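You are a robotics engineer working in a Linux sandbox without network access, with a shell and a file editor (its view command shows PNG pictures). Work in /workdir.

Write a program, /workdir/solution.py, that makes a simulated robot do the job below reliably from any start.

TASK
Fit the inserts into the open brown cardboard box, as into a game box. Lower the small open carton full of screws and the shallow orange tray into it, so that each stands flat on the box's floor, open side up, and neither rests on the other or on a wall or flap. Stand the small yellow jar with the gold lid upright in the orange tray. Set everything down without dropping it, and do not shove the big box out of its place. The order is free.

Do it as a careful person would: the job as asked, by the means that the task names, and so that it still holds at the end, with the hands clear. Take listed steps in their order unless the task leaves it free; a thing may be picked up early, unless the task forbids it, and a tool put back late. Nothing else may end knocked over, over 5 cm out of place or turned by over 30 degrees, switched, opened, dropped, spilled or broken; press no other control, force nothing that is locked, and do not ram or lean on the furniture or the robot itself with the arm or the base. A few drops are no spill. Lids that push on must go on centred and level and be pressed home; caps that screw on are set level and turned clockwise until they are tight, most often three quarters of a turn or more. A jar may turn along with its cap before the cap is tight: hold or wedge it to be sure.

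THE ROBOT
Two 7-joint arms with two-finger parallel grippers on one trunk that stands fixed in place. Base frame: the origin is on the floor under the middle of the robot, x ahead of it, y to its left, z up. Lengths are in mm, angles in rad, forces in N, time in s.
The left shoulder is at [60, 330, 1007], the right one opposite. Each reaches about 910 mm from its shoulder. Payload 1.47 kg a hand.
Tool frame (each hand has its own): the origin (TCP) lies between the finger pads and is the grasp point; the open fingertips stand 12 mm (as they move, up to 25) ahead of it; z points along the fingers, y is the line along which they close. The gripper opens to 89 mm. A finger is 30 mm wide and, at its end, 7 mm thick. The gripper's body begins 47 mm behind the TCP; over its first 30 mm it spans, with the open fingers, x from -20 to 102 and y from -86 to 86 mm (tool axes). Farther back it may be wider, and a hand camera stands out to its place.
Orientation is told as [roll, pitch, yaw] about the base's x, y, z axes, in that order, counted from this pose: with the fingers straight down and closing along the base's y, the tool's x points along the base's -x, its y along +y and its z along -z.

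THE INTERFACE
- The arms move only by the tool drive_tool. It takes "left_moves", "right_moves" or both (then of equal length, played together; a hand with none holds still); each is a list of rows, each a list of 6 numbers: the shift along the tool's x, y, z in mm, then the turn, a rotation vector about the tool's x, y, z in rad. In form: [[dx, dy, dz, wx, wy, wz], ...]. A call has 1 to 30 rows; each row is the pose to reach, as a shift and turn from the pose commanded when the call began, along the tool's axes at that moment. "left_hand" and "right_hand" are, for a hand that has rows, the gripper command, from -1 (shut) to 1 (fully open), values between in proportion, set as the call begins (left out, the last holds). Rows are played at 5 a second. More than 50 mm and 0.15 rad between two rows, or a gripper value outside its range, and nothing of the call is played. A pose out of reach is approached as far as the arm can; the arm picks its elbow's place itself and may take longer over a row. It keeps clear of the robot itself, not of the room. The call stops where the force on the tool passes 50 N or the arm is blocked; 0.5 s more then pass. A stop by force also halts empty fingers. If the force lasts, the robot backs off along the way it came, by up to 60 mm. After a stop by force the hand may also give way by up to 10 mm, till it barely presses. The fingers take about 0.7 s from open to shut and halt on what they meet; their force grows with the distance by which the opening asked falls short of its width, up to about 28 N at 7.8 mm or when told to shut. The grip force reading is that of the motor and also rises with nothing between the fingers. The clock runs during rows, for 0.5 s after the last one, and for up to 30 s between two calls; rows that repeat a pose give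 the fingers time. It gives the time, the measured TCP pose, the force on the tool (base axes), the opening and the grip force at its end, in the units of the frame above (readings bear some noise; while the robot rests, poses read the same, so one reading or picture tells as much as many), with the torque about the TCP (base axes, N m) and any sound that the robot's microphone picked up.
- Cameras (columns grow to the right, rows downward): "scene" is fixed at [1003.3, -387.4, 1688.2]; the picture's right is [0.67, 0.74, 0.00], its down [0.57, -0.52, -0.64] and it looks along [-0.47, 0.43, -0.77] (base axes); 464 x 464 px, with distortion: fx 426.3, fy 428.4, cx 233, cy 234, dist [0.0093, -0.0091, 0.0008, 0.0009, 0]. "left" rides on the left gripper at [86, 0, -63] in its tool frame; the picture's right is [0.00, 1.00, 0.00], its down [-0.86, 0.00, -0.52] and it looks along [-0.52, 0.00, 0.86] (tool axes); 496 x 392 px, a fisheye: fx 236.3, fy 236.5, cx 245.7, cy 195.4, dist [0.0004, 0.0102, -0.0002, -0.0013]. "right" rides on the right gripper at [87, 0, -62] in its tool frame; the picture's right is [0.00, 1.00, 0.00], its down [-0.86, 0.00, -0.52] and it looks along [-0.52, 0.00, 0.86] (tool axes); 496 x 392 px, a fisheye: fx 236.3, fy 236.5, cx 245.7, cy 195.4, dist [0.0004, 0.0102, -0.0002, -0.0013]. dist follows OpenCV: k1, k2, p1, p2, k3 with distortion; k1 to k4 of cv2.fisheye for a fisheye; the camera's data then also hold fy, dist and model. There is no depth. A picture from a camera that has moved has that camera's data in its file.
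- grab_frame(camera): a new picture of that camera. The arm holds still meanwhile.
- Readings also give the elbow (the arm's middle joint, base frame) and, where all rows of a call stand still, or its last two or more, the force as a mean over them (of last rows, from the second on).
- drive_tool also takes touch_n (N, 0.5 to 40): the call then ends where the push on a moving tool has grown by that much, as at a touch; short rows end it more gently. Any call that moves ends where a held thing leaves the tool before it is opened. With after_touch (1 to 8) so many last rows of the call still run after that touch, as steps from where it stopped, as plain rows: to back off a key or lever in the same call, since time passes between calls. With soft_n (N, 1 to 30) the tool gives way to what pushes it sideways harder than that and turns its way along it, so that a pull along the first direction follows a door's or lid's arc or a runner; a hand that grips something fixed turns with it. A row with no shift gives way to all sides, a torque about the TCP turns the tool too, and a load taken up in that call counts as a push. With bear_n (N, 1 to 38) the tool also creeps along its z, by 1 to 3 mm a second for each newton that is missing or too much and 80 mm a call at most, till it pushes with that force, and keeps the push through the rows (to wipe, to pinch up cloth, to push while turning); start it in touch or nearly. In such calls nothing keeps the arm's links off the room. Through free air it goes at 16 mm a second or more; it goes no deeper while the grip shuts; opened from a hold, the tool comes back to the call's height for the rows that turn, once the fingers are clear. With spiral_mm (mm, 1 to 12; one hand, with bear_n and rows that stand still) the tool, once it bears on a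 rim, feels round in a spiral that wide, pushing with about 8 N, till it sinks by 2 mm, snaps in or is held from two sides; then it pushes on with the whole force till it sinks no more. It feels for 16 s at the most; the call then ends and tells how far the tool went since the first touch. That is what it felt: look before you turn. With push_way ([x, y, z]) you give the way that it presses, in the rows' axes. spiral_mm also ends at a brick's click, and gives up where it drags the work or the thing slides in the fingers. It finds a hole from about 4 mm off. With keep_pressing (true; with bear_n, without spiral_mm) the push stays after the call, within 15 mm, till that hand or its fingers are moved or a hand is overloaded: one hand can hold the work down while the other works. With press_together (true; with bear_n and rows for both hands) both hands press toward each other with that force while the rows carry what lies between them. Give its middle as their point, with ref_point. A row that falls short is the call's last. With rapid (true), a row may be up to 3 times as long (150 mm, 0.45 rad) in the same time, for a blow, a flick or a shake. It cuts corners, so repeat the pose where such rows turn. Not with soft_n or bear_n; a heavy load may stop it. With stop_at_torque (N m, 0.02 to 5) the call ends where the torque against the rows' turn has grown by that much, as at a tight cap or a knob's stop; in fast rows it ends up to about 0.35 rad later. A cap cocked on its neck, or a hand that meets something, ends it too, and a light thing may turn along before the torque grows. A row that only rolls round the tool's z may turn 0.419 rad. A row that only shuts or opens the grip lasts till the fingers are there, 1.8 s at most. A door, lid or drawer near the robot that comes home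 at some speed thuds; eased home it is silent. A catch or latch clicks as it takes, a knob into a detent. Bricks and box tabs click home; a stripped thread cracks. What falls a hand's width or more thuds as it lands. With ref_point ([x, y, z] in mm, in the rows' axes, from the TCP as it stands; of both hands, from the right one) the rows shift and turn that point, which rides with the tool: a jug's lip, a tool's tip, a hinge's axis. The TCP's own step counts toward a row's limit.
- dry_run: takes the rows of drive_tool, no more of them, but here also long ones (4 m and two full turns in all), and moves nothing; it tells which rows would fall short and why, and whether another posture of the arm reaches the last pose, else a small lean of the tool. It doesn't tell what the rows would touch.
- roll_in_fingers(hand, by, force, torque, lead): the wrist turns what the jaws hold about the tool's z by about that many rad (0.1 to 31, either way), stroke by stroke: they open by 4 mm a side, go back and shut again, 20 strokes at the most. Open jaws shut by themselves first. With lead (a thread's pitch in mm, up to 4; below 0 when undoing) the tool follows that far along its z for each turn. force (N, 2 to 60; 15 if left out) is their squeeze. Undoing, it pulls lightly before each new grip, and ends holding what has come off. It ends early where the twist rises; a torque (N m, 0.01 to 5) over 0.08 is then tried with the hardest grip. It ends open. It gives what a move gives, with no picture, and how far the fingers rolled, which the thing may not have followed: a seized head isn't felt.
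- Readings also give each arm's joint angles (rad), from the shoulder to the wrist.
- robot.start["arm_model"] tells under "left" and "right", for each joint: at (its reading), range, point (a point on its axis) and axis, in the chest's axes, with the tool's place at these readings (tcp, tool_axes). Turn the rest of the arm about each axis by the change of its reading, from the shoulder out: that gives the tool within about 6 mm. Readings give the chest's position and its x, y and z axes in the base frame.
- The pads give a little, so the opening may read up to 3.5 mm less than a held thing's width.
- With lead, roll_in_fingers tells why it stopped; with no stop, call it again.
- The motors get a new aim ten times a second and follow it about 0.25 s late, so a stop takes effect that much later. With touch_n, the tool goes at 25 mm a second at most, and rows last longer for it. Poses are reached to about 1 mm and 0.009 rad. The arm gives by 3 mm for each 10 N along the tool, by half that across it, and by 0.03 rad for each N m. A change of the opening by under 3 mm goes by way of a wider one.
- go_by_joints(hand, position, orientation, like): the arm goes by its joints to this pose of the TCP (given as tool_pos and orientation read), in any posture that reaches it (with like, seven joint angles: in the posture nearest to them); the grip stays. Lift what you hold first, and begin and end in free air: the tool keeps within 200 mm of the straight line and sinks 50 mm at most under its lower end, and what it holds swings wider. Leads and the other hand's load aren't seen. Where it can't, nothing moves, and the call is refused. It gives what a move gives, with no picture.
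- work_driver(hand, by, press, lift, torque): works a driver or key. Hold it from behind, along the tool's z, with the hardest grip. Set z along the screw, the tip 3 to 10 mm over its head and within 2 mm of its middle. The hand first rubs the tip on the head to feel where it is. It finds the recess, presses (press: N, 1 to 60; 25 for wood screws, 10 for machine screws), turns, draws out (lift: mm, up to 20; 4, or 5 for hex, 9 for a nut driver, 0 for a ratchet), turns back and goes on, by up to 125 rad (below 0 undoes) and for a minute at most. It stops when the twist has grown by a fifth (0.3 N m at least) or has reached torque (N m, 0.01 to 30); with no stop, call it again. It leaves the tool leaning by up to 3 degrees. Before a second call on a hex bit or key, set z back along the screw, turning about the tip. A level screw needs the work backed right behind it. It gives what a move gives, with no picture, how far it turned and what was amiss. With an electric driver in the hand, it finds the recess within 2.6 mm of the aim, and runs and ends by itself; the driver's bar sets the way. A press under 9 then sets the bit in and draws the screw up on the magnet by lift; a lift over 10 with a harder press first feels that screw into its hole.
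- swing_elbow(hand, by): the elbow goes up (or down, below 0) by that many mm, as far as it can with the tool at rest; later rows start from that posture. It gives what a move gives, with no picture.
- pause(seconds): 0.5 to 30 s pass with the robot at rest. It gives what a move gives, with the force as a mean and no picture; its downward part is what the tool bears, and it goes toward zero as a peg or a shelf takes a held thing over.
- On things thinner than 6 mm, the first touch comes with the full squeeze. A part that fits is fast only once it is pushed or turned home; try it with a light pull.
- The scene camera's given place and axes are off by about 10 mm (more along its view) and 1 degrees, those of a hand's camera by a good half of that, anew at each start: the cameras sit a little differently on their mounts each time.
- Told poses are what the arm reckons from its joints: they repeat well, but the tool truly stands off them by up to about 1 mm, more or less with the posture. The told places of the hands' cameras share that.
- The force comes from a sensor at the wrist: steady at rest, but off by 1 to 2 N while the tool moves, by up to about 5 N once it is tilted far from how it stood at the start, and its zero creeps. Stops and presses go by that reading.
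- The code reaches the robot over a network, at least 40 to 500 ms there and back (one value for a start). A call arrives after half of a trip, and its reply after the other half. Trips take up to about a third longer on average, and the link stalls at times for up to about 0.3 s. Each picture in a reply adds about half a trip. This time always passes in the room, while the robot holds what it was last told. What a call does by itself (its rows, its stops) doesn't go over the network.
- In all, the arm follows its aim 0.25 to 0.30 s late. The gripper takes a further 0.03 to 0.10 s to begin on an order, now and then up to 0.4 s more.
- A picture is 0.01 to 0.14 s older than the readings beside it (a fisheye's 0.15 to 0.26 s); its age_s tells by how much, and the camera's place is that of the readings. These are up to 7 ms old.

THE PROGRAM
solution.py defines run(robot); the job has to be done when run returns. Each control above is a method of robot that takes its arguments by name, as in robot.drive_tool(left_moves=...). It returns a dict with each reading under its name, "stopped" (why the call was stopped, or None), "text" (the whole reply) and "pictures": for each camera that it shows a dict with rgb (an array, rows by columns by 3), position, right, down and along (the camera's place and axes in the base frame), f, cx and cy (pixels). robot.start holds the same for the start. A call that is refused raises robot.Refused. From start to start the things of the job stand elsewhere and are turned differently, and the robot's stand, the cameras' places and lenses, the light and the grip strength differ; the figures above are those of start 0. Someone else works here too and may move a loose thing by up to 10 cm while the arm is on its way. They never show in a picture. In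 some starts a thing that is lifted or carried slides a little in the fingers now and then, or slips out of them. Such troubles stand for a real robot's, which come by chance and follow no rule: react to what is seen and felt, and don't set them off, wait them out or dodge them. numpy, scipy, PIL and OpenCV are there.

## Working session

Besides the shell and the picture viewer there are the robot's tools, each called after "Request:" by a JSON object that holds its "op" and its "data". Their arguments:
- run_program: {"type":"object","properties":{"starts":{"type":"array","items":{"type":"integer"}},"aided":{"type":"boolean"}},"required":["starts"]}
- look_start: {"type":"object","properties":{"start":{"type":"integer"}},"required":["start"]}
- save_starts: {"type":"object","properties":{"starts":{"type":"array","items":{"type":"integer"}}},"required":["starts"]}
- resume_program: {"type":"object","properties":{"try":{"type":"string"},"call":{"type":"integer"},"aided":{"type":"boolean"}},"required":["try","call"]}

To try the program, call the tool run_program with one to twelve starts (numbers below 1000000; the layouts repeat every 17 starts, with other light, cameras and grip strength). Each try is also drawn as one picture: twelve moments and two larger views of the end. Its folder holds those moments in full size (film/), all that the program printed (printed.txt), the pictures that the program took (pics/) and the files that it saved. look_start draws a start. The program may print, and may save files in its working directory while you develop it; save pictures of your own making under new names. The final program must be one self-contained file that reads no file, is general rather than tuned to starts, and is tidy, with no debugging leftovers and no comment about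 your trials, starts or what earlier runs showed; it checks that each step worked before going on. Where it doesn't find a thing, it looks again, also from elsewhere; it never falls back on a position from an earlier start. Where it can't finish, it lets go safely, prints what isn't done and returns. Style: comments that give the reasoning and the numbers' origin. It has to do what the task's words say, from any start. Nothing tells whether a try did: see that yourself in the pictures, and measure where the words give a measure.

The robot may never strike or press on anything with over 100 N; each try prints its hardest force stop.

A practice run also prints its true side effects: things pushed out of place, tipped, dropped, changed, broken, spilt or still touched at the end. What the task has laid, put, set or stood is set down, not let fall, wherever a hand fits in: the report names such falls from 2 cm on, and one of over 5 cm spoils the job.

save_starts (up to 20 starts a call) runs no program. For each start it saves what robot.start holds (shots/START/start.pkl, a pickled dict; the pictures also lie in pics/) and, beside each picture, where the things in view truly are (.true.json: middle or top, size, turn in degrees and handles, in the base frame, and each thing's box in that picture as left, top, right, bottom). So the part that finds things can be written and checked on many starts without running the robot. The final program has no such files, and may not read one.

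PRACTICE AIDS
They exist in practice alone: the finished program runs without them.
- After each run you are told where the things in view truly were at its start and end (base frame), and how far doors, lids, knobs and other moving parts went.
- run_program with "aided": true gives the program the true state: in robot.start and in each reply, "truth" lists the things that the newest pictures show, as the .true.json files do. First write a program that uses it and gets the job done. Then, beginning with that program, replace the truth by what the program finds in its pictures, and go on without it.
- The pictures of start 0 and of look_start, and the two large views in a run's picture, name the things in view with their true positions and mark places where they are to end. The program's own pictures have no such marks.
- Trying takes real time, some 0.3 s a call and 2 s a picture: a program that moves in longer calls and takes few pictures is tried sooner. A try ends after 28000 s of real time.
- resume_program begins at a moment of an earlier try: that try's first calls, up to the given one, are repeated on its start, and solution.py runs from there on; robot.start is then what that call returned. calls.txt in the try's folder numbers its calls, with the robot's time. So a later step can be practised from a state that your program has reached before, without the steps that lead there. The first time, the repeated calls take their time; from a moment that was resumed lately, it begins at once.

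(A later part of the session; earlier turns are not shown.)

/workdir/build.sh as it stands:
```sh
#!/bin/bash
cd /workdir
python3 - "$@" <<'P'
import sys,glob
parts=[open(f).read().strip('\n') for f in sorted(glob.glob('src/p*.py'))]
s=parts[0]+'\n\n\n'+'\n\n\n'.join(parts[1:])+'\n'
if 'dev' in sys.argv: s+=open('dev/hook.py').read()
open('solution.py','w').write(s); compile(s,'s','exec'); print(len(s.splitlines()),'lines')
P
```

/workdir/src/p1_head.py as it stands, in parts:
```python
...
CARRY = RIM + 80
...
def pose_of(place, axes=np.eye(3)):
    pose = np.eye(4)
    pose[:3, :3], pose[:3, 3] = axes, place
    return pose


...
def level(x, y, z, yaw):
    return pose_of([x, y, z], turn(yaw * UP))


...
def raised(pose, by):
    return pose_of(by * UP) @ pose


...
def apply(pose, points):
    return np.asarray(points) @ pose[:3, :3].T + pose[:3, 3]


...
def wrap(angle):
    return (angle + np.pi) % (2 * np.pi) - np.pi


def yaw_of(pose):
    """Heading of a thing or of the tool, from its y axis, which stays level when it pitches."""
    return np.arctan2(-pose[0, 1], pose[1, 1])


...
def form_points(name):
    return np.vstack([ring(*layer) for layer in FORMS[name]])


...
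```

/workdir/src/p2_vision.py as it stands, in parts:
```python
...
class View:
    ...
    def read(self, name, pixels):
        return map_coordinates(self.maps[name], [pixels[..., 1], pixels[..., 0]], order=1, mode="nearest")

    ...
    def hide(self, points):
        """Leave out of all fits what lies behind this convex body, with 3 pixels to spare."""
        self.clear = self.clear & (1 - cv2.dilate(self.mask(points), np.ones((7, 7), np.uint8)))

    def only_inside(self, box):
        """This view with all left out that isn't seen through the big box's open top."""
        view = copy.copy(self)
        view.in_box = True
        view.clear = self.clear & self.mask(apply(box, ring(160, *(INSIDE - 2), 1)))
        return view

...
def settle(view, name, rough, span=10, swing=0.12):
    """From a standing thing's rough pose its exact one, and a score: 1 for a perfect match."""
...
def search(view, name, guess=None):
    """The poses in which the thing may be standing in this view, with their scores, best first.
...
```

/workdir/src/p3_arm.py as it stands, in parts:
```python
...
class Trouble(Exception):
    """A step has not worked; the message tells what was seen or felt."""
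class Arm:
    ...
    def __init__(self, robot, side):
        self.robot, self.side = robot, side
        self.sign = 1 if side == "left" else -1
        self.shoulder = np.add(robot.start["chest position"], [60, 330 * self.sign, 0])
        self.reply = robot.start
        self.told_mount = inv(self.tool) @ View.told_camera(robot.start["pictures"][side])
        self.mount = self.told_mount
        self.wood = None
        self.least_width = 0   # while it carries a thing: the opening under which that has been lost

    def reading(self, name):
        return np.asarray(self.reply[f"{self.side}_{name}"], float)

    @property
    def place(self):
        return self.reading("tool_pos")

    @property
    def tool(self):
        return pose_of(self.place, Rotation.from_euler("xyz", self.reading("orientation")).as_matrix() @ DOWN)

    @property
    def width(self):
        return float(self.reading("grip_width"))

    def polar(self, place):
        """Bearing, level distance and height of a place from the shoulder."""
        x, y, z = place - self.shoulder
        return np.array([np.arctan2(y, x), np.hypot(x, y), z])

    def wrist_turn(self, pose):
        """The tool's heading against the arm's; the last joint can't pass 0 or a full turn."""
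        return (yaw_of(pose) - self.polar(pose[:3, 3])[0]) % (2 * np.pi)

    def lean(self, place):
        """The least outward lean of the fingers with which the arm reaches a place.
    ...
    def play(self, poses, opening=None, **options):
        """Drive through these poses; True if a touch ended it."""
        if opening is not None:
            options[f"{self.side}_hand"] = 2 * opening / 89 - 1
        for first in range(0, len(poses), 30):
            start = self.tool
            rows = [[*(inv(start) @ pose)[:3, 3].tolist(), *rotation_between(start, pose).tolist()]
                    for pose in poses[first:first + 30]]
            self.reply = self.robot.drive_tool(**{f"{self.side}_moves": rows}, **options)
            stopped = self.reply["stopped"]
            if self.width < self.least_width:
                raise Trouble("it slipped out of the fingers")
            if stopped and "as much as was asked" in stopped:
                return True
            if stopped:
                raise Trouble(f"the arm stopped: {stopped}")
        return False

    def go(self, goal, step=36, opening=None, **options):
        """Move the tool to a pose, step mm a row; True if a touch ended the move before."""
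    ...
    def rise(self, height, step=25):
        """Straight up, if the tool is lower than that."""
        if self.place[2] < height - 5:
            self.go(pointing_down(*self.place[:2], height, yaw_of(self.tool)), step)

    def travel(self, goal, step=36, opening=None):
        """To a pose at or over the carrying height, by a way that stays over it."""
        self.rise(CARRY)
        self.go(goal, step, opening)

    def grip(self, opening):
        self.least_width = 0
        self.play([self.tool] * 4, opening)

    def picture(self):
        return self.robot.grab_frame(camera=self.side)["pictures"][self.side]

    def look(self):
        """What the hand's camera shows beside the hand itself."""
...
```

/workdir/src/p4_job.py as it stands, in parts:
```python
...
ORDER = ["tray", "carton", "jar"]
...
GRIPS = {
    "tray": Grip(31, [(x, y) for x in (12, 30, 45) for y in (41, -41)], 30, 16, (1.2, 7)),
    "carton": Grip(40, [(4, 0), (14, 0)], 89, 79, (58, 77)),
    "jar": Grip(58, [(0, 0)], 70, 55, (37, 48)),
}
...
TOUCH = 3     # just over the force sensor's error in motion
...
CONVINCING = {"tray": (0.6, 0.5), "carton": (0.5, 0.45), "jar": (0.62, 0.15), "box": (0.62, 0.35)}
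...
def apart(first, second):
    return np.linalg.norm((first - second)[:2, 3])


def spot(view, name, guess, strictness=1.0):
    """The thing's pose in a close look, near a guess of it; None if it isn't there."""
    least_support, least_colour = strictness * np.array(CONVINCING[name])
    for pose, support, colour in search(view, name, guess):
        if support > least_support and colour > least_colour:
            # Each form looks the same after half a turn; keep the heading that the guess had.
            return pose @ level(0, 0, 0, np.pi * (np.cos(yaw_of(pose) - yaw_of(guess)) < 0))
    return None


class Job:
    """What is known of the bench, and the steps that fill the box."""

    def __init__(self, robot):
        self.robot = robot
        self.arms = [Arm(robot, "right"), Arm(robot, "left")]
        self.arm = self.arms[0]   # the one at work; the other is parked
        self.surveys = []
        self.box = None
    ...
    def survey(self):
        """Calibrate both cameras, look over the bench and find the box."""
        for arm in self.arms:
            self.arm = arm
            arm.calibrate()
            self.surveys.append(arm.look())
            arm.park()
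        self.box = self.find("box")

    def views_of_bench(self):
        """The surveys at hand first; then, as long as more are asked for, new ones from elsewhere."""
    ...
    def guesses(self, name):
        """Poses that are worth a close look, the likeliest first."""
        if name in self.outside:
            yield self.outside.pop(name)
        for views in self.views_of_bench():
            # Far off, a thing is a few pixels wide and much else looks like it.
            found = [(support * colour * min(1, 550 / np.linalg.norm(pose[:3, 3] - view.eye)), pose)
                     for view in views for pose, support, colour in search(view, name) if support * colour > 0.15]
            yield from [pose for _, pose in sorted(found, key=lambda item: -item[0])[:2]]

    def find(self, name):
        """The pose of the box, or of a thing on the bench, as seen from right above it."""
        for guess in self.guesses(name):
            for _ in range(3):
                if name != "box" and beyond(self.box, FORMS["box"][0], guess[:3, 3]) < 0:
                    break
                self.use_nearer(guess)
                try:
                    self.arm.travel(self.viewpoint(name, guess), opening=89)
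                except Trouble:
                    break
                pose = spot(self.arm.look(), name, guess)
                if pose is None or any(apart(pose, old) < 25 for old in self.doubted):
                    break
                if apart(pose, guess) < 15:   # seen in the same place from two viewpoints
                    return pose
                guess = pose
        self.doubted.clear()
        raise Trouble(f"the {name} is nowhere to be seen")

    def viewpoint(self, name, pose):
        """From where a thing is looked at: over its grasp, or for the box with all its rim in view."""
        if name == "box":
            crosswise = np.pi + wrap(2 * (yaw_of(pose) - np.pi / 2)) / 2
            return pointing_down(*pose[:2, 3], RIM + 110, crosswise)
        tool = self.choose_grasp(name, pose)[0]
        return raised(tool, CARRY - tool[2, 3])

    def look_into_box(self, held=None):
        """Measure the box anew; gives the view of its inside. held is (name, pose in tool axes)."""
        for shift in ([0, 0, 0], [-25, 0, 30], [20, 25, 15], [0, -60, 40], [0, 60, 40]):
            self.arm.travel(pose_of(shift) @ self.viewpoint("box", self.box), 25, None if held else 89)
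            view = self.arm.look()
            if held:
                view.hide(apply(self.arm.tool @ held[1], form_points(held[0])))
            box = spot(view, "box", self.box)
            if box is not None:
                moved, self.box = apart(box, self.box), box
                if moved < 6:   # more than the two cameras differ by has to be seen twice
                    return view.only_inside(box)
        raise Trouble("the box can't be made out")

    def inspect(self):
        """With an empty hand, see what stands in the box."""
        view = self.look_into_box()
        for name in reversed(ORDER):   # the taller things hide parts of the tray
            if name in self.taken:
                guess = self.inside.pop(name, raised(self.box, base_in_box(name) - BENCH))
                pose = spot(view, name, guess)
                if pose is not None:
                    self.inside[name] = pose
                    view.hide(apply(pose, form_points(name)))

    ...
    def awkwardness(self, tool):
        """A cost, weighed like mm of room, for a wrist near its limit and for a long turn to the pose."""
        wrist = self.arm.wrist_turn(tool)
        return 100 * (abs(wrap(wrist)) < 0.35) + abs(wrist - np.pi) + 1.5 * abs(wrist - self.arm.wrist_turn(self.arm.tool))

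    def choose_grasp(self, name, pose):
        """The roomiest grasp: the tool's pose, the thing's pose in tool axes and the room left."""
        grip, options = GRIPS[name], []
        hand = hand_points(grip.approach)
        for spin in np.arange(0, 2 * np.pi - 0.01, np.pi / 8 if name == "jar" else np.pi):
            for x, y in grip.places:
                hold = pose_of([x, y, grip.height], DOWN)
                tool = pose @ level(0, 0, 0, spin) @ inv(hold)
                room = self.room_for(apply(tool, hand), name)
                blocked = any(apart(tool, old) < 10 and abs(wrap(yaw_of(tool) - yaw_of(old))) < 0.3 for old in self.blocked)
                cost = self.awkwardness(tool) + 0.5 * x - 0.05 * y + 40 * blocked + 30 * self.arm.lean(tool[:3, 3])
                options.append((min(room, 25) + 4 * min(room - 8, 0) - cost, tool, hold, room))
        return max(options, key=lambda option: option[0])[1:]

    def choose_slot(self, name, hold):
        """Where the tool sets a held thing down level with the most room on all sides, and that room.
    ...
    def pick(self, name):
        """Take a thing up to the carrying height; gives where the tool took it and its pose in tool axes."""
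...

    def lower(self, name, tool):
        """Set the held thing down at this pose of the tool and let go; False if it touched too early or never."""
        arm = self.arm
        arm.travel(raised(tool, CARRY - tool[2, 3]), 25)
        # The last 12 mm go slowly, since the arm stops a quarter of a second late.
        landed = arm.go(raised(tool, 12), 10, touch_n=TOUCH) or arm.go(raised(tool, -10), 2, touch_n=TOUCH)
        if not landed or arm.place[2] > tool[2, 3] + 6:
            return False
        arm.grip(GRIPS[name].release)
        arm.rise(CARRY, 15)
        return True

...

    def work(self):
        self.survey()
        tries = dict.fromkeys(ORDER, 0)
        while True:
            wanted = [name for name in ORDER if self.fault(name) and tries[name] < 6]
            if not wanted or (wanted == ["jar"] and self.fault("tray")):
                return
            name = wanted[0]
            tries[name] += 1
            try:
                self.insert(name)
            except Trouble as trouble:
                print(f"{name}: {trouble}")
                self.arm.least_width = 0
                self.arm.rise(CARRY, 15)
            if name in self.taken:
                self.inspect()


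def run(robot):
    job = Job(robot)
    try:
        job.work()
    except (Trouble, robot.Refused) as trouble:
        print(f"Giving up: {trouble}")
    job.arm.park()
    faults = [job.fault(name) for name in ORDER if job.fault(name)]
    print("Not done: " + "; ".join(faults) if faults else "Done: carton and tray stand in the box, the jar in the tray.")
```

View /workdir/dev/v.png

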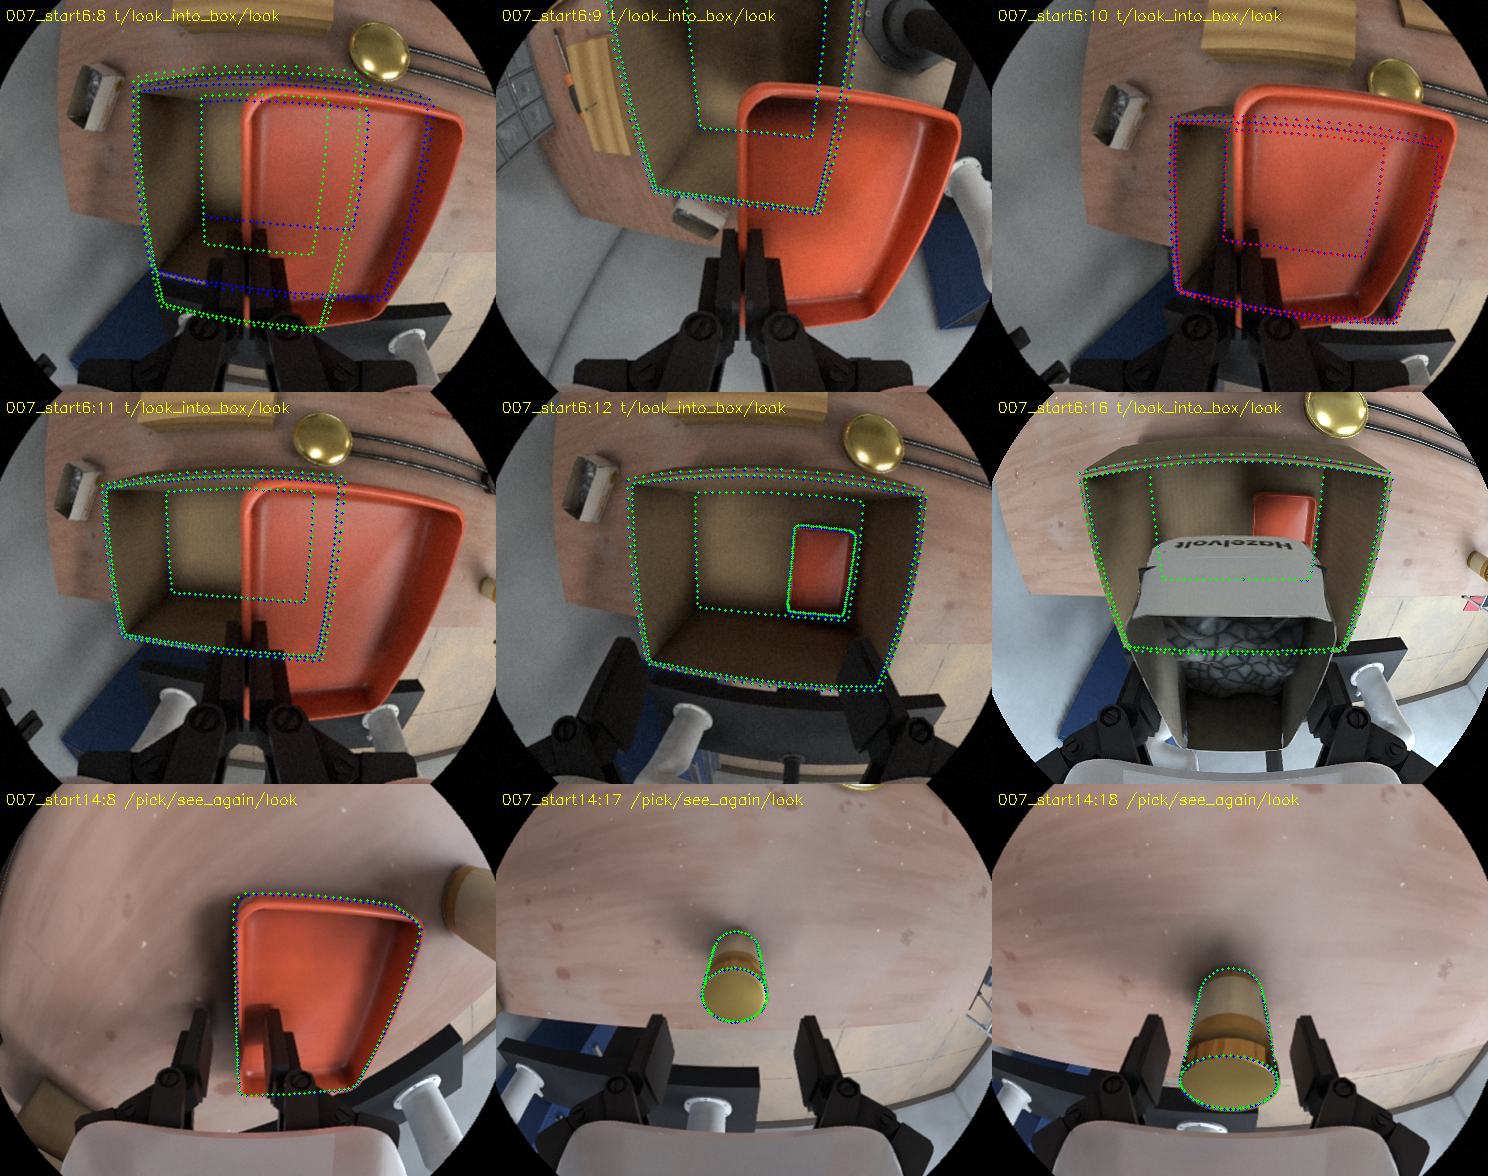

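```bash
cd /workdir && python3 - <<'E'
s=open('/workdir/src/p4_job.py').read()
def rep(a,b):
    global s
    assert s.count(a)==1,(s.count(a),a); s=s.replace(a,b)
def between(a,b,new):
    global s
    i=s.index(a); j=s.index(b,i); s=s[:i]+new+s[j:]
between('def spot(','class Job','''def convincing(name, support, colour, strictness=1.0):
    return support > strictness * CONVINCING[name][0] and colour > strictness * CONVINCING[name][1]


def spot(view, name, guess, strictness=1.0):
    """The thing's pose in a close look, near a guess of it; None if it isn't there."""
    for pose, support, colour in search(view, name, guess):
        if convincing(name, support, colour, strictness):
            # Each form looks the same after half a turn; keep the heading that the guess had.
            return pose @ level(0, 0, 0, np.pi * (np.cos(yaw_of(pose) - yaw_of(guess)) < 0))
    return None


def likeliest(views, name):
    """The two best guesses at a thing's pose from these views of the whole bench."""
    # Far off, a thing is a few pixels wide and much else looks like it.
    found = [(support * colour * min(1, 550 / np.linalg.norm(pose[:3, 3] - view.eye)), pose)
             for view in views for pose, support, colour in search(view, name) if support * colour > 0.15]
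    return [pose for _, pose in sorted(found, key=lambda item: -item[0])[:2]]


''')
between('            # Far off, a thing is a few pixels wide and much else looks like it.\n            found','\n    def find(','            yield from likeliest(views, name)\n')
rep('''        self.box = self.find("box")
''','''        self.box = self.find("box")
        self.outside = {name: pose for name in ORDER for pose in likeliest(self.surveys, name)[:1]}
''')
between('    def look_into_box(','    def inspect(','''    def look_into_box(self, held=None):
        """Measure the box anew; gives the view of its inside. held is (name, pose in tool axes)."""
        # A thing that hangs to one side of the fingers is held aside of the box's middle, so as to hide less.
        aside = held[1][1, 3] if held else 0
        elsewhere = None
        for shift in ([0, aside, 25 if held else 0], [-30, 1.5 * aside, -20], [-10, 60, -10], [-10, -60, -10], [20, 0, -30]):
            self.arm.travel(self.viewpoint("box", self.box) @ pose_of(shift), 25, None if held else 89)
            view = self.arm.look()
            if held:
                view.hide(apply(self.arm.tool @ held[1], form_points(held[0])))
            box, support, colour = settle(view, "box", self.box, 6, 0.02)
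            if not convincing("box", support, colour) or apart(box, self.box) > 6:
                # It has been moved, or too little of it shows: believe only what two views agree on.
                box, before = spot(view, "box", self.box), elsewhere
                elsewhere = box
                if box is None or before is None or apart(box, before) > 5:
                    continue
            self.box = box
            return view.only_inside(box)
        raise Trouble("the box can't be made out")

''')
rep('''                cost = self.awkwardness(tool) + 0.5 * x - 0.05 * y + 40 * blocked + 30 * self.arm.lean(tool[:3, 3])
''','''                # With the tray on the hand's outer side, it goes to this arm's own end of the box.
                cost = self.awkwardness(tool) + 0.5 * x + 0.15 * self.arm.sign * y + 40 * blocked
''')
rep('''for a wrist near its limit and for a long turn to the pose."""
        wrist = self.arm.wrist_turn(tool)
        return 100 * (abs(wrap(wrist)) < 0.35) + abs(wrist - np.pi) + 1.5 * abs(wrist - self.arm.wrist_turn(self.arm.tool))
''','''for a wrist near its limit, a long turn and a far reach."""
        wrist = self.arm.wrist_turn(tool)
        swing = abs(wrist - self.arm.wrist_turn(self.arm.tool))
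        return 100 * (abs(wrap(wrist)) < 0.35) + abs(wrist - np.pi) + 1.5 * swing + 100 * self.arm.lean(tool[:3, 3])
''')
between('    def lower(','    def work(','''    def lower(self, tool):
        """Lower the held thing to this pose of the tool; gives how far over it a touch was felt, or None."""
        arm = self.arm
        arm.travel(raised(tool, CARRY - tool[2, 3]), 25)
        # The last 15 mm go slowly, since the arm stops a quarter of a second late.
        if arm.go(raised(tool, 15), 10, touch_n=TOUCH) or arm.go(raised(tool, -10), 2, touch_n=TOUCH):
            return arm.place[2] - tool[2, 3]
        return None

    def release(self, name):
        self.arm.grip(GRIPS[name].release)
        self.arm.rise(CARRY, 15)

    def put_in(self, name, hold):
        """Set the held thing down in its place in the box."""
        for _ in range(3):
            self.look_into_box((name, hold))
            tool, room = self.choose_slot(name, hold)
            if room < 2:
                raise Trouble("there is no room for it in the box")
            early = self.lower(tool)
            # A thing that has slid in the fingers lands a little early; on the tray's rim it would be 19 mm.
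            if early is not None and early < 14:
                self.outside.pop(name, None)
                self.inside[name] = tool @ hold
                self.release(name)
                return
        raise Trouble("it doesn't go in as it is held")

    def insert(self, name):
        """Bring one thing into its place in the box, or else back to where it was."""
        origin, hold = self.pick(name)
        try:
            self.arm.go(raised(origin, 20), 8)
            self.put_in(name, hold)
        finally:
            if self.arm.holding:
                self.lower(origin)
                self.release(name)

''')
rep('''                print(f"{name}: {trouble}")
                self.arm.least_width = 0
''','''                if self.arm.holding:
                    raise
                print(f"{name}: {trouble}")
''')
open('/workdir/src/p4_job.py','w').write(s)
s=open('/workdir/src/p3_arm.py').read()
rep('''    def polar(self''','''    @property
    def holding(self):
        return self.least_width > 0

    def polar(self''')
rep('''                raise Trouble("it slipped out of the fingers")''','''                self.least_width = 0
                raise Trouble("it slipped out of the fingers")''')
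open('/workdir/src/p3_arm.py','w').write(s)
s=open('/workdir/dev/hook.py').read()
rep('def run(robot):','''_release = Job.release
def release2(self, name):
    self.arm.picture()
    _release(self, name)
Job.release = release2
def run(robot):''')
open('/workdir/dev/hook.py','w').write(s)
E
./build.sh dev
```

```text
1126 lines
```

Request:
{"op": "run_program", "data": {"starts": [19,20,23,26,18,21,25,30,32,33,36,37], "aided": true}}

```text
start 19: the program ran to its end; ended at 219 s after 92 calls; force stops 0; side effects: none; picture: runs/008_start19/film.png
truly, at the start (base frame, mm): box of wood screws middle [465.0, 442.0, 876.0], turned -89.0 degrees; carton top [300.0, 50.0, 856.0], turned -90.0 degrees; orange sponge dish middle [254.0, -216.0, 861.0], turned 150.0 degrees; small wax jar middle [250.0, -410.0, 885.0], turned -90.0 degrees; orange sponge dish top [254.0, -216.0, 853.0], turned 150.0 degrees; lamp arm middle [458.0, -183.0, 862.0], turned -89.0 degrees; open cardboard box middle [297.0, 48.0, 930.0], turned -90.0 degrees; nail middle [520.0, 160.0, 932.0], slid to 0.0 (shut 0.0, open 26.0); wax jar lid middle [250.0, -410.0, 918.0], turned -90.0 degrees; solid wire splice middle [566.0, -290.0, 854.0], turned -82.0 degrees; red wire's sleeve middle [566.0, -290.0, 854.0], slid to 0.0 (shut -45.0, open 45.0); knurled brass nut middle [440.0, -420.0, 859.0], turned -90.0 degrees; pine block middle [520.0, 160.0, 885.0], turned -94.0 degrees; brass hub cover middle [455.0, -10.0, 877.0], turned -89.0 degrees; solid wire splice middle [611.0, -300.0, 854.0], turned -95.0 degrees; blue wire's sleeve middle [611.0, -300.0, 854.0], slid to 0.0 (shut -45.0, open 45.0)
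truly, at the end (base frame, mm): box of wood screws middle [278.0, 77.0, 882.0], turned -180.0 degrees; carton top [300.0, 50.0, 856.0], turned -90.0 degrees; orange sponge dish middle [286.0, -14.0, 867.0], turned 0.0 degrees; small wax jar middle [300.0, -6.0, 895.0], turned 22.0 degrees; orange sponge dish top [286.0, -14.0, 859.0], turned 0.0 degrees; knurled brass nut middle [440.0, -420.0, 859.0], turned -90.0 degrees; brass hub cover middle [450.0, -505.0, 856.0], turned -90.0 degrees; nail middle [520.0, 160.0, 932.0], slid to 0.0 (shut 0.0, open 26.0); red wire's sleeve middle [566.0, -290.0, 854.0], slid to 0.0 (shut -45.0, open 45.0); solid wire splice middle [566.0, -290.0, 854.0], turned -82.0 degrees; lamp arm middle [458.0, -183.0, 862.0], turned -89.0 degrees; pine block middle [520.0, 160.0, 885.0], turned -94.0 degrees; blue wire's sleeve middle [611.0, -300.0, 854.0], slid to 0.0 (shut -45.0, open 45.0); solid wire splice middle [611.0, -300.0, 854.0], turned -95.0 degrees; washer middle [640.0, -410.0, 851.0], turned -90.0 degrees; phone middle [510.0, -628.0, 854.0], turned -115.0 degrees
truly, parts that move: nail slides from 0 (shut) to 26 (open) mm: 0 at the start, 0 to 0 on the way, 0 at the end; red wire's sleeve slides from -45 (shut) to 45 (open) mm: 0 at the start, 0 to 0 on the way, 0 at the end; blue wire's sleeve slides from -45 (shut) to 45 (open) mm: 0 at the start, 0 to 0 on the way, 0 at the end
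tray: it has been moved
Done: carton and tray stand in the box, the jar in the tray.

start 20: the program ran to its end; ended at 202 s after 84 calls; force stops 0; side effects: none; picture: runs/008_start20/film.png
truly, at the start (base frame, mm): box of wood screws middle [241.0, 460.0, 876.0], turned 9.0 degrees; carton top [263.0, 43.0, 856.0], turned -97.0 degrees; orange sponge dish middle [298.0, -298.0, 861.0], turned -136.0 degrees; small wax jar middle [250.0, -410.0, 885.0], turned -90.0 degrees; orange sponge dish top [298.0, -298.0, 853.0], turned -136.0 degrees; open cardboard box middle [260.0, 41.0, 930.0], turned -97.0 degrees; wax jar lid middle [250.0, -410.0, 918.0], turned -90.0 degrees; brass hub cover middle [455.0, -10.0, 877.0], turned -89.0 degrees; pine block middle [520.0, 160.0, 885.0], turned -94.0 degrees; knurled brass nut middle [440.0, -420.0, 859.0], turned -90.0 degrees; lamp arm middle [458.0, -183.0, 862.0], turned -89.0 degrees; cross screwdriver middle [640.0, 110.0, 865.0], turned -78.0 degrees; brass hub cover middle [450.0, -505.0, 856.0], turned -90.0 degrees; solid wire splice middle [566.0, -290.0, 854.0], turned -82.0 degrees; red wire's sleeve middle [566.0, -290.0, 854.0], slid to 0.0 (shut -45.0, open 45.0); blue wire's sleeve middle [611.0, -300.0, 854.0], slid to 0.0 (shut -45.0, open 45.0)
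truly, at the end (base frame, mm): box of wood screws middle [244.0, 71.0, 882.0], turned -7.0 degrees; carton top [263.0, 43.0, 856.0], turned -97.0 degrees; orange sponge dish middle [240.0, -19.0, 867.0], turned 172.0 degrees; small wax jar middle [256.0, -15.0, 895.0], turned 15.0 degrees; orange sponge dish top [240.0, -19.0, 859.0], turned 172.0 degrees; knurled brass nut middle [440.0, -420.0, 859.0], turned -90.0 degrees; brass hub cover middle [450.0, -505.0, 856.0], turned -90.0 degrees; nail middle [520.0, 160.0, 932.0], slid to 0.0 (shut 0.0, open 26.0); red wire's sleeve middle [566.0, -290.0, 854.0], slid to 0.0 (shut -45.0, open 45.0); solid wire splice middle [566.0, -290.0, 854.0], turned -82.0 degrees; lamp arm middle [458.0, -183.0, 862.0], turned -89.0 degrees; blue wire's sleeve middle [611.0, -300.0, 854.0], slid to 0.0 (shut -45.0, open 45.0); solid wire splice middle [611.0, -300.0, 854.0], turned -95.0 degrees; pine block middle [520.0, 160.0, 885.0], turned -94.0 degrees; washer middle [640.0, -410.0, 851.0], turned -90.0 degrees; phone middle [510.0, -628.0, 854.0], turned -115.0 degrees
truly, parts that move: red wire's sleeve slides from -45 (shut) to 45 (open) mm: 0 at the start, 0 to 0 on the way, 0 at the end; blue wire's sleeve slides from -45 (shut) to 45 (open) mm: 0 at the start, 0 to 0 on the way, 0 at the end; nail slides from 0 (shut) to 26 (open) mm: 0 at the start, 0 to 0 on the way, 0 at the end
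Done: carton and tray stand in the box, the jar in the tray.

start 23: the program ran to its end; ended at 228 s after 85 calls; force stops 0; side effects: none; picture: runs/008_start23/film.png
truly, at the start (base frame, mm): box of wood screws middle [697.0, 441.0, 876.0], turned -30.0 degrees; carton top [581.0, 119.0, 856.0], turned 90.0 degrees; orange sponge dish middle [612.0, -263.0, 861.0], turned -45.0 degrees; small wax jar middle [550.0, -410.0, 885.0], turned -90.0 degrees; orange sponge dish top [612.0, -263.0, 853.0], turned -45.0 degrees; wax jar lid middle [550.0, -410.0, 918.0], turned -90.0 degrees; open cardboard box middle [584.0, 121.0, 930.0], turned 90.0 degrees; lamp arm middle [758.0, -183.0, 862.0], turned -89.0 degrees; knurled brass nut middle [740.0, -420.0, 859.0], turned -90.0 degrees
truly, at the end (base frame, mm): box of wood screws middle [554.0, 143.0, 882.0], turned 0.0 degrees; carton top [581.0, 119.0, 856.0], turned 90.0 degrees; orange sponge dish middle [567.0, 54.0, 867.0], turned 0.0 degrees; small wax jar middle [582.0, 61.0, 895.0], turned 0.0 degrees; orange sponge dish top [567.0, 54.0, 859.0], turned 0.0 degrees; open cardboard box middle [584.0, 121.0, 930.0], turned 90.0 degrees; wax jar lid middle [582.0, 61.0, 928.0], turned 0.0 degrees; knurled brass nut middle [740.0, -420.0, 859.0], turned -90.0 degrees
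truly, parts that move: nail slides from 0 (shut) to 26 (open) mm: 0 at the start, 0 to 0 on the way, 0 at the end; red wire's sleeve slides from -45 (shut) to 45 (open) mm: 0 at the start, 0 to 0 on the way, 0 at the end; blue wire's sleeve slides from -45 (shut) to 45 (open) mm: 0 at the start, 0 to 0 on the way, 0 at the end
Done: carton and tray stand in the box, the jar in the tray.

start 26: the program ran to its end; ended at 206 s after 85 calls; force stops 0; side effects: none; picture: runs/008_start26/film.png
truly, at the start (base frame, mm): box of wood screws middle [236.0, 412.0, 876.0], turned 81.0 degrees; carton top [305.0, 26.0, 856.0], turned -91.0 degrees; orange sponge dish middle [255.0, -278.0, 861.0], turned 125.0 degrees; small wax jar middle [300.0, -460.0, 885.0], turned -90.0 degrees; orange sponge dish top [255.0, -278.0, 853.0], turned 125.0 degrees; open cardboard box middle [302.0, 24.0, 930.0], turned -91.0 degrees; wax jar lid middle [300.0, -460.0, 918.0], turned -90.0 degrees; lamp arm middle [508.0, -233.0, 862.0], turned -89.0 degrees; nail middle [570.0, 110.0, 932.0], slid to 0.0 (shut 0.0, open 26.0); knurled brass nut middle [490.0, -470.0, 859.0], turned -90.0 degrees; brass hub cover middle [505.0, -60.0, 877.0], turned -89.0 degrees; solid wire splice middle [616.0, -340.0, 854.0], turned -82.0 degrees; red wire's sleeve middle [616.0, -340.0, 854.0], slid to 0.0 (shut -45.0, open 45.0); pine block middle [570.0, 110.0, 885.0], turned -94.0 degrees; solid wire splice middle [661.0, -350.0, 854.0], turned -95.0 degrees; blue wire's sleeve middle [661.0, -350.0, 854.0], slid to 0.0 (shut -45.0, open 45.0)
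truly, at the end (base frame, mm): box of wood screws middle [281.0, 52.0, 882.0], turned -1.0 degrees; carton top [305.0, 26.0, 856.0], turned -91.0 degrees; orange sponge dish middle [288.0, -39.0, 867.0], turned 179.0 degrees; small wax jar middle [305.0, -30.0, 895.0], turned 21.0 degrees; orange sponge dish top [288.0, -39.0, 859.0], turned 179.0 degrees; knurled brass nut middle [490.0, -470.0, 859.0], turned -90.0 degrees; brass hub cover middle [500.0, -555.0, 856.0], turned -90.0 degrees; lamp arm middle [508.0, -233.0, 862.0], turned -89.0 degrees; red wire's sleeve middle [616.0, -340.0, 854.0], slid to 0.0 (shut -45.0, open 45.0); solid wire splice middle [616.0, -340.0, 854.0], turned -82.0 degrees; blue wire's sleeve middle [661.0, -350.0, 854.0], slid to 0.0 (shut -45.0, open 45.0); solid wire splice middle [661.0, -350.0, 854.0], turned -95.0 degrees; washer middle [690.0, -460.0, 851.0], turned -90.0 degrees; pine block middle [570.0, 110.0, 885.0], turned -94.0 degrees; phone middle [560.0, -678.0, 854.0], turned -115.0 degrees; wax jar lid middle [305.0, -30.0, 928.0], turned 21.0 degrees
truly, parts that move: nail slides from 0 (shut) to 26 (open) mm: 0 at the start, 0 to 0 on the way, 0 at the end; red wire's sleeve slides from -45 (shut) to 45 (open) mm: 0 at the start, 0 to 0 on the way, 0 at the end; blue wire's sleeve slides from -45 (shut) to 45 (open) mm: 0 at the start, 0 to 0 on the way, 0 at the end
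Done: carton and tray stand in the box, the jar in the tray.

start 18: the program ran to its end; ended at 244 s after 96 calls; force stops 0; side effects: none; picture: runs/008_start18/film.png
truly, at the start (base frame, mm): box of wood screws middle [707.0, 536.0, 876.0], turned -23.0 degrees; orange sponge dish middle [521.0, -222.0, 861.0], turned 35.0 degrees; small wax jar middle [550.0, -360.0, 885.0], turned -90.0 degrees; orange sponge dish top [521.0, -222.0, 853.0], turned 35.0 degrees; open cardboard box middle [553.0, 111.0, 930.0], turned 99.0 degrees; wax jar lid middle [550.0, -360.0, 918.0], turned -90.0 degrees
truly, at the end (base frame, mm): box of wood screws middle [522.0, 130.0, 882.0], turned 9.0 degrees; carton top [551.0, 109.0, 856.0], turned 99.0 degrees; orange sponge dish middle [544.0, 43.0, 867.0], turned 9.0 degrees; small wax jar middle [561.0, 53.0, 895.0], turned 9.0 degrees; orange sponge dish top [544.0, 43.0, 859.0], turned 9.0 degrees; open cardboard box middle [553.0, 111.0, 930.0], turned 99.0 degrees; wax jar lid middle [561.0, 53.0, 928.0], turned 9.0 degrees; knurled brass nut middle [740.0, -370.0, 859.0], turned -90.0 degrees
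truly, parts that move: nail slides from 0 (shut) to 26 (open) mm: 0 at the start, 0 to 0 on the way, 0 at the end; red wire's sleeve slides from -45 (shut) to 45 (open) mm: 0 at the start, 0 to 0 on the way, 0 at the end; blue wire's sleeve slides from -45 (shut) to 45 (open) mm: 0 at the start, 0 to 0 on the way, 0 at the end
tray: it has been moved
Done: carton and tray stand in the box, the jar in the tray.

start 21: the program ran to its end; ended at 223 s after 94 calls; force stops 0; side effects: none; picture: runs/008_start21/film.png
truly, at the start (base frame, mm): box of wood screws middle [683.0, 556.0, 876.0], turned -171.0 degrees; carton top [600.0, 100.0, 856.0], turned -90.0 degrees; orange sponge dish middle [592.0, -235.0, 861.0], turned 153.0 degrees; small wax jar middle [550.0, -360.0, 885.0], turned -90.0 degrees; orange sponge dish top [592.0, -235.0, 853.0], turned 153.0 degrees; open cardboard box middle [597.0, 98.0, 930.0], turned -90.0 degrees; wax jar lid middle [550.0, -360.0, 918.0], turned -90.0 degrees
truly, at the end (base frame, mm): box of wood screws middle [576.0, 124.0, 882.0], turned 180.0 degrees; carton top [600.0, 100.0, 856.0], turned -90.0 degrees; orange sponge dish middle [585.0, 36.0, 867.0], turned 180.0 degrees; small wax jar middle [600.0, 43.0, 895.0], turned -1.0 degrees; orange sponge dish top [585.0, 36.0, 859.0], turned 180.0 degrees; open cardboard box middle [597.0, 98.0, 930.0], turned -90.0 degrees; knurled brass nut middle [740.0, -370.0, 859.0], turned -90.0 degrees
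truly, parts that move: nail slides from 0 (shut) to 26 (open) mm: 0 at the start, 0 to 0 on the way, 0 at the end; red wire's sleeve slides from -45 (shut) to 45 (open) mm: 0 at the start, 0 to 0 on the way, 0 at the end; blue wire's sleeve slides from -45 (shut) to 45 (open) mm: 0 at the start, 0 to 0 on the way, 0 at the end
tray: it has been moved
Done: carton and tray stand in the box, the jar in the tray.

start 25: the program ran to its end; ended at 206 s after 85 calls; force stops 0; side effects: none; picture: runs/008_start25/film.png
truly, at the start (base frame, mm): box of wood screws middle [759.0, 401.0, 876.0], turned 126.0 degrees; carton top [558.0, 32.0, 856.0], turned 88.0 degrees; orange sponge dish middle [518.0, -195.0, 861.0], turned 85.0 degrees; small wax jar middle [550.0, -460.0, 885.0], turned -90.0 degrees; orange sponge dish top [518.0, -195.0, 853.0], turned 85.0 degrees; open cardboard box middle [561.0, 34.0, 930.0], turned 88.0 degrees; wax jar lid middle [550.0, -460.0, 918.0], turned -90.0 degrees; lamp arm middle [758.0, -233.0, 862.0], turned -89.0 degrees
truly, at the end (base frame, mm): box of wood screws middle [536.0, 59.0, 882.0], turned 177.0 degrees; carton top [558.0, 32.0, 856.0], turned 88.0 degrees; orange sponge dish middle [542.0, -32.0, 867.0], turned 177.0 degrees; small wax jar middle [555.0, -24.0, 895.0], turned -3.0 degrees; orange sponge dish top [542.0, -32.0, 859.0], turned 177.0 degrees
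truly, parts that move: nail slides from 0 (shut) to 26 (open) mm: 0 at the start, 0 to 0 on the way, 0 at the end; red wire's sleeve slides from -45 (shut) to 45 (open) mm: 0 at the start, 0 to 0 on the way, 0 at the end; blue wire's sleeve slides from -45 (shut) to 45 (open) mm: 0 at the start, 0 to 0 on the way, 0 at the end
Done: carton and tray stand in the box, the jar in the tray.

start 30: the program crashed; ended at 230 s after 85 calls; force stops 0; side effects: none; picture: runs/008_start30/film.png
truly, at the start (base frame, mm): box of wood screws middle [683.0, 390.0, 876.0], turned 67.0 degrees; carton top [600.0, 50.0, 856.0], turned -90.0 degrees; orange sponge dish middle [622.0, -172.0, 861.0], turned -23.0 degrees; small wax jar middle [550.0, -410.0, 885.0], turned -90.0 degrees; orange sponge dish top [622.0, -172.0, 853.0], turned -23.0 degrees; wax jar lid middle [550.0, -410.0, 918.0], turned -90.0 degrees; open cardboard box middle [597.0, 48.0, 930.0], turned -90.0 degrees; lamp arm middle [758.0, -183.0, 862.0], turned -89.0 degrees
truly, at the end (base frame, mm): box of wood screws middle [574.0, 76.0, 882.0], turned 0.0 degrees; carton top [600.0, 50.0, 856.0], turned -90.0 degrees; orange sponge dish middle [584.0, -15.0, 867.0], turned 180.0 degrees; small wax jar middle [551.0, -410.0, 885.0], turned -90.0 degrees; orange sponge dish top [584.0, -15.0, 859.0], turned 180.0 degrees; open cardboard box middle [597.0, 48.0, 930.0], turned -90.0 degrees; brass hub cover middle [755.0, -10.0, 877.0], turned -89.0 degrees; lamp arm middle [758.0, -183.0, 862.0], turned -89.0 degrees; nail middle [820.0, 160.0, 932.0], slid to 0.0 (shut 0.0, open 26.0); pine block middle [820.0, 160.0, 885.0], turned -94.0 degrees; wax jar lid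 middle [551.0, -410.0, 918.0], turned -90.0 degrees; patched board middle [920.0, -100.0, 859.0], turned -84.0 degrees; solid wire splice middle [866.0, -290.0, 854.0], turned -82.0 degrees; red wire's sleeve middle [866.0, -290.0, 854.0], slid to 0.0 (shut -45.0, open 45.0)
truly, parts that move: nail slides from 0 (shut) to 26 (open) mm: 0 at the start, 0 to 0 on the way, 0 at the end; red wire's sleeve slides from -45 (shut) to 45 (open) mm: 0 at the start, 0 to 0 on the way, 0 at the end; blue wire's sleeve slides from -45 (shut) to 45 (open) mm: 0 at the start, 0 to 0 on the way, 0 at the end
jar: the right arm doesn't reach [ 601.   50. 1095.]
Giving up: the right arm doesn't reach [ 601.   50. 1120.]
Traceback (most recent call last):
  File "solution.py", line 1124, in run
    _run(robot)
    ~~~~^^^^^^^
  File "solution.py", line 1090, in run
    job.arm.park()
    ~~~~~~~~~~~~^^
  File "solution.py", line 728, in park
    self.rise(PARK[2])
    ~~~~~~~~~^^^^^^^^^
  File "solution.py", line 689, in rise
    self.go(pointing_down(*self.place[:2], height, yaw_of(self.tool)), step)
    ~~~~~~~^^^^^^^^^^^^^^^^^^^^^^^^^^^^^^^^^^^^^^^^^^^^^^^^^^^^^^^^^^^^^^^^^
  File "solution.py", line 684, in go
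    raise Trouble(f"the {self.side} arm doesn't reach {goal[:3, 3].round()}")
<run_path>.Trouble: the right arm doesn't reach [ 622.  -67. 1150.]

start 32: the program ran to its end; ended at 212 s after 83 calls; force stops 0; side effects: none; picture: runs/008_start32/film.png
truly, at the start (base frame, mm): box of wood screws middle [646.0, 285.0, 876.0], turned 110.0 degrees; carton top [580.0, 23.0, 856.0], turned -92.0 degrees; orange sponge dish middle [653.0, -293.0, 861.0], turned 95.0 degrees; small wax jar middle [550.0, -410.0, 885.0], turned -90.0 degrees; orange sponge dish top [653.0, -293.0, 853.0], turned 95.0 degrees; wax jar lid middle [550.0, -410.0, 918.0], turned -90.0 degrees; open cardboard box middle [577.0, 21.0, 930.0], turned -92.0 degrees
truly, at the end (base frame, mm): box of wood screws middle [561.0, 50.0, 882.0], turned 178.0 degrees; carton top [580.0, 23.0, 856.0], turned -92.0 degrees; orange sponge dish middle [562.0, -41.0, 867.0], turned -2.0 degrees; small wax jar middle [579.0, -34.0, 895.0], turned -2.0 degrees; orange sponge dish top [562.0, -41.0, 859.0], turned -2.0 degrees; knurled brass nut middle [740.0, -420.0, 859.0], turned -90.0 degrees
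truly, parts that move: nail slides from 0 (shut) to 26 (open) mm: 0 at the start, 0 to 0 on the way, 0 at the end; red wire's sleeve slides from -45 (shut) to 45 (open) mm: 0 at the start, 0 to 0 on the way, 0 at the end; blue wire's sleeve slides from -45 (shut) to 45 (open) mm: 0 at the start, 0 to 0 on the way, 0 at the end
Done: carton and tray stand in the box, the jar in the tray.

start 33: the program ran to its end; ended at 204 s after 84 calls; force stops 0; side effects: none; picture: runs/008_start33/film.png
truly, at the start (base frame, mm): box of wood screws middle [753.0, 380.0, 876.0], turned -142.0 degrees; carton top [600.0, 0.0, 856.0], turned -90.0 degrees; orange sponge dish middle [550.0, -227.0, 861.0], turned -153.0 degrees; small wax jar middle [550.0, -460.0, 885.0], turned -90.0 degrees; orange sponge dish top [550.0, -227.0, 853.0], turned -153.0 degrees; open cardboard box middle [597.0, -2.0, 930.0], turned -90.0 degrees; wax jar lid middle [550.0, -460.0, 918.0], turned -90.0 degrees
truly, at the end (base frame, mm): box of wood screws middle [577.0, -27.0, 882.0], turned -180.0 degrees; carton top [600.0, 0.0, 856.0], turned -90.0 degrees; orange sponge dish middle [580.0, 63.0, 867.0], turned -179.0 degrees; small wax jar middle [597.0, 58.0, 895.0], turned -180.0 degrees; orange sponge dish top [580.0, 63.0, 859.0], turned -179.0 degrees
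truly, parts that move: nail slides from 0 (shut) to 26 (open) mm: 0 at the start, 0 to 0 on the way, 0 at the end; red wire's sleeve slides from -45 (shut) to 45 (open) mm: 0 at the start, 0 to 0 on the way, 0 at the end; blue wire's sleeve slides from -45 (shut) to 45 (open) mm: 0 at the start, 0 to 0 on the way, 0 at the end
Done: carton and tray stand in the box, the jar in the tray.

start 36: the program ran to its end; ended at 243 s after 95 calls; force stops 0; side effects: none; picture: runs/008_start36/film.png
truly, at the start (base frame, mm): box of wood screws middle [465.0, 442.0, 876.0], turned -89.0 degrees; carton top [300.0, 50.0, 856.0], turned -90.0 degrees; orange sponge dish middle [254.0, -216.0, 861.0], turned 150.0 degrees; small wax jar middle [250.0, -410.0, 885.0], turned -90.0 degrees; orange sponge dish top [254.0, -216.0, 853.0], turned 150.0 degrees; open cardboard box middle [297.0, 48.0, 930.0], turned -90.0 degrees; nail middle [520.0, 160.0, 932.0], slid to 0.0 (shut 0.0, open 26.0); lamp arm middle [458.0, -183.0, 862.0], turned -89.0 degrees; brass hub cover middle [455.0, -10.0, 877.0], turned -89.0 degrees; pine block middle [520.0, 160.0, 885.0], turned -94.0 degrees; wax jar lid middle [250.0, -410.0, 918.0], turned -90.0 degrees; solid wire splice middle [566.0, -290.0, 854.0], turned -82.0 degrees; red wire's sleeve middle [566.0, -290.0, 854.0], slid to 0.0 (shut -45.0, open 45.0); knurled brass nut middle [440.0, -420.0, 859.0], turned -90.0 degrees; solid wire splice middle [611.0, -300.0, 854.0], turned -95.0 degrees; blue wire's sleeve middle [611.0, -300.0, 854.0], slid to 0.0 (shut -45.0, open 45.0)
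truly, at the end (base frame, mm): box of wood screws middle [284.0, 76.0, 882.0], turned 180.0 degrees; carton top [300.0, 50.0, 856.0], turned -90.0 degrees; orange sponge dish middle [285.0, -14.0, 867.0], turned 180.0 degrees; small wax jar middle [300.0, -6.0, 895.0], turned 22.0 degrees; orange sponge dish top [285.0, -14.0, 859.0], turned 180.0 degrees; knurled brass nut middle [440.0, -420.0, 859.0], turned -90.0 degrees; brass hub cover middle [450.0, -505.0, 856.0], turned -90.0 degrees; nail middle [520.0, 160.0, 932.0], slid to 0.0 (shut 0.0, open 26.0); red wire's sleeve middle [566.0, -290.0, 854.0], slid to 0.0 (shut -45.0, open 45.0); solid wire splice middle [566.0, -290.0, 854.0], turned -82.0 degrees; lamp arm middle [458.0, -183.0, 862.0], turned -89.0 degrees; pine block middle [520.0, 160.0, 885.0], turned -94.0 degrees; blue wire's sleeve middle [611.0, -300.0, 854.0], slid to 0.0 (shut -45.0, open 45.0); solid wire splice middle [611.0, -300.0, 854.0], turned -95.0 degrees; washer middle [640.0, -410.0, 851.0], turned -90.0 degrees; phone middle [510.0, -628.0, 854.0], turned -115.0 degrees
truly, parts that move: nail slides from 0 (shut) to 26 (open) mm: 0 at the start, 0 to 0 on the way, 0 at the end; red wire's sleeve slides from -45 (shut) to 45 (open) mm: 0 at the start, 0 to 0 on the way, 0 at the end; blue wire's sleeve slides from -45 (shut) to 45 (open) mm: 0 at the start, 0 to 0 on the way, 0 at the end
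tray: it has been moved
Done: carton and tray stand in the box, the jar in the tray.

start 37: the program ran to its end; ended at 519 s after 186 calls; force stops 0; side effects: none; picture: runs/008_start37/film.png
truly, at the start (base frame, mm): box of wood screws middle [241.0, 460.0, 876.0], turned 9.0 degrees; carton top [263.0, 43.0, 856.0], turned -97.0 degrees; orange sponge dish middle [298.0, -298.0, 861.0], turned -136.0 degrees; small wax jar middle [250.0, -410.0, 885.0], turned -90.0 degrees; orange sponge dish top [298.0, -298.0, 853.0], turned -136.0 degrees; open cardboard box middle [260.0, 41.0, 930.0], turned -97.0 degrees; brass hub cover middle [455.0, -10.0, 877.0], turned -89.0 degrees; nail middle [520.0, 160.0, 932.0], slid to 0.0 (shut 0.0, open 26.0); lamp arm middle [458.0, -183.0, 862.0], turned -89.0 degrees; wax jar lid middle [250.0, -410.0, 918.0], turned -90.0 degrees; pine block middle [520.0, 160.0, 885.0], turned -94.0 degrees; knurled brass nut middle [440.0, -420.0, 859.0], turned -90.0 degrees; solid wire splice middle [566.0, -290.0, 854.0], turned -82.0 degrees; red wire's sleeve middle [566.0, -290.0, 854.0], slid to 0.0 (shut -45.0, open 45.0); solid wire splice middle [611.0, -300.0, 854.0], turned -95.0 degrees; blue wire's sleeve middle [611.0, -300.0, 854.0], slid to 0.0 (shut -45.0, open 45.0)
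truly, at the end (base frame, mm): box of wood screws middle [243.0, 73.0, 882.0], turned -7.0 degrees; carton top [263.0, 43.0, 856.0], turned -97.0 degrees; orange sponge dish middle [240.0, -18.0, 867.0], turned 173.0 degrees; small wax jar middle [257.0, -14.0, 895.0], turned 15.0 degrees; orange sponge dish top [240.0, -18.0, 859.0], turned 173.0 degrees; knurled brass nut middle [440.0, -420.0, 859.0], turned -90.0 degrees; brass hub cover middle [450.0, -505.0, 856.0], turned -90.0 degrees; nail middle [520.0, 160.0, 932.0], slid to 0.0 (shut 0.0, open 26.0); red wire's sleeve middle [566.0, -290.0, 854.0], slid to 0.0 (shut -45.0, open 45.0); solid wire splice middle [566.0, -290.0, 854.0], turned -82.0 degrees; lamp arm middle [458.0, -183.0, 862.0], turned -89.0 degrees; pine block middle [520.0, 160.0, 885.0], turned -94.0 degrees; blue wire's sleeve middle [611.0, -300.0, 854.0], slid to 0.0 (shut -45.0, open 45.0); solid wire splice middle [611.0, -300.0, 854.0], turned -95.0 degrees; washer middle [640.0, -410.0, 851.0], turned -90.0 degrees; phone middle [510.0, -628.0, 854.0], turned -115.0 degrees
truly, parts that move: nail slides from 0 (shut) to 26 (open) mm: 0 at the start, 0 to 0 on the way, 0 at the end; red wire's sleeve slides from -45 (shut) to 45 (open) mm: 0 at the start, 0 to 0 on the way, 0 at the end; blue wire's sleeve slides from -45 (shut) to 45 (open) mm: 0 at the start, 0 to 0 on the way, 0 at the end; kettle lid turns from 0 (shut) to 82 (open) degrees: -0 at the start, -0 to -0 on the way, -0 at the end; kettle switch turns from 0 (shut) to 14 (open) degrees: 0 at the start, 0 to 0 on the way, 0 at the end; heat gun switch slides from 0 (shut) to 14 (open) mm: 0 at the start, 0 to 0 on the way, 0 at the end; top left small parts cabinet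 drawer slides from 0 (shut) to 109 (open) mm: 0 at the start, 0 to 0 on the way, 0 at the end; tester switch turns from -10 (shut) to 10 (open) degrees: -10 at the start, -10 to -10 on the way, -10 at the end
carton: it isn't seen where it was
carton: the right arm doesn't reach [ 838. -125. 1150.]
carton: the carton is nowhere to be seen
Done: carton and tray stand in the box, the jar in the tray.
```

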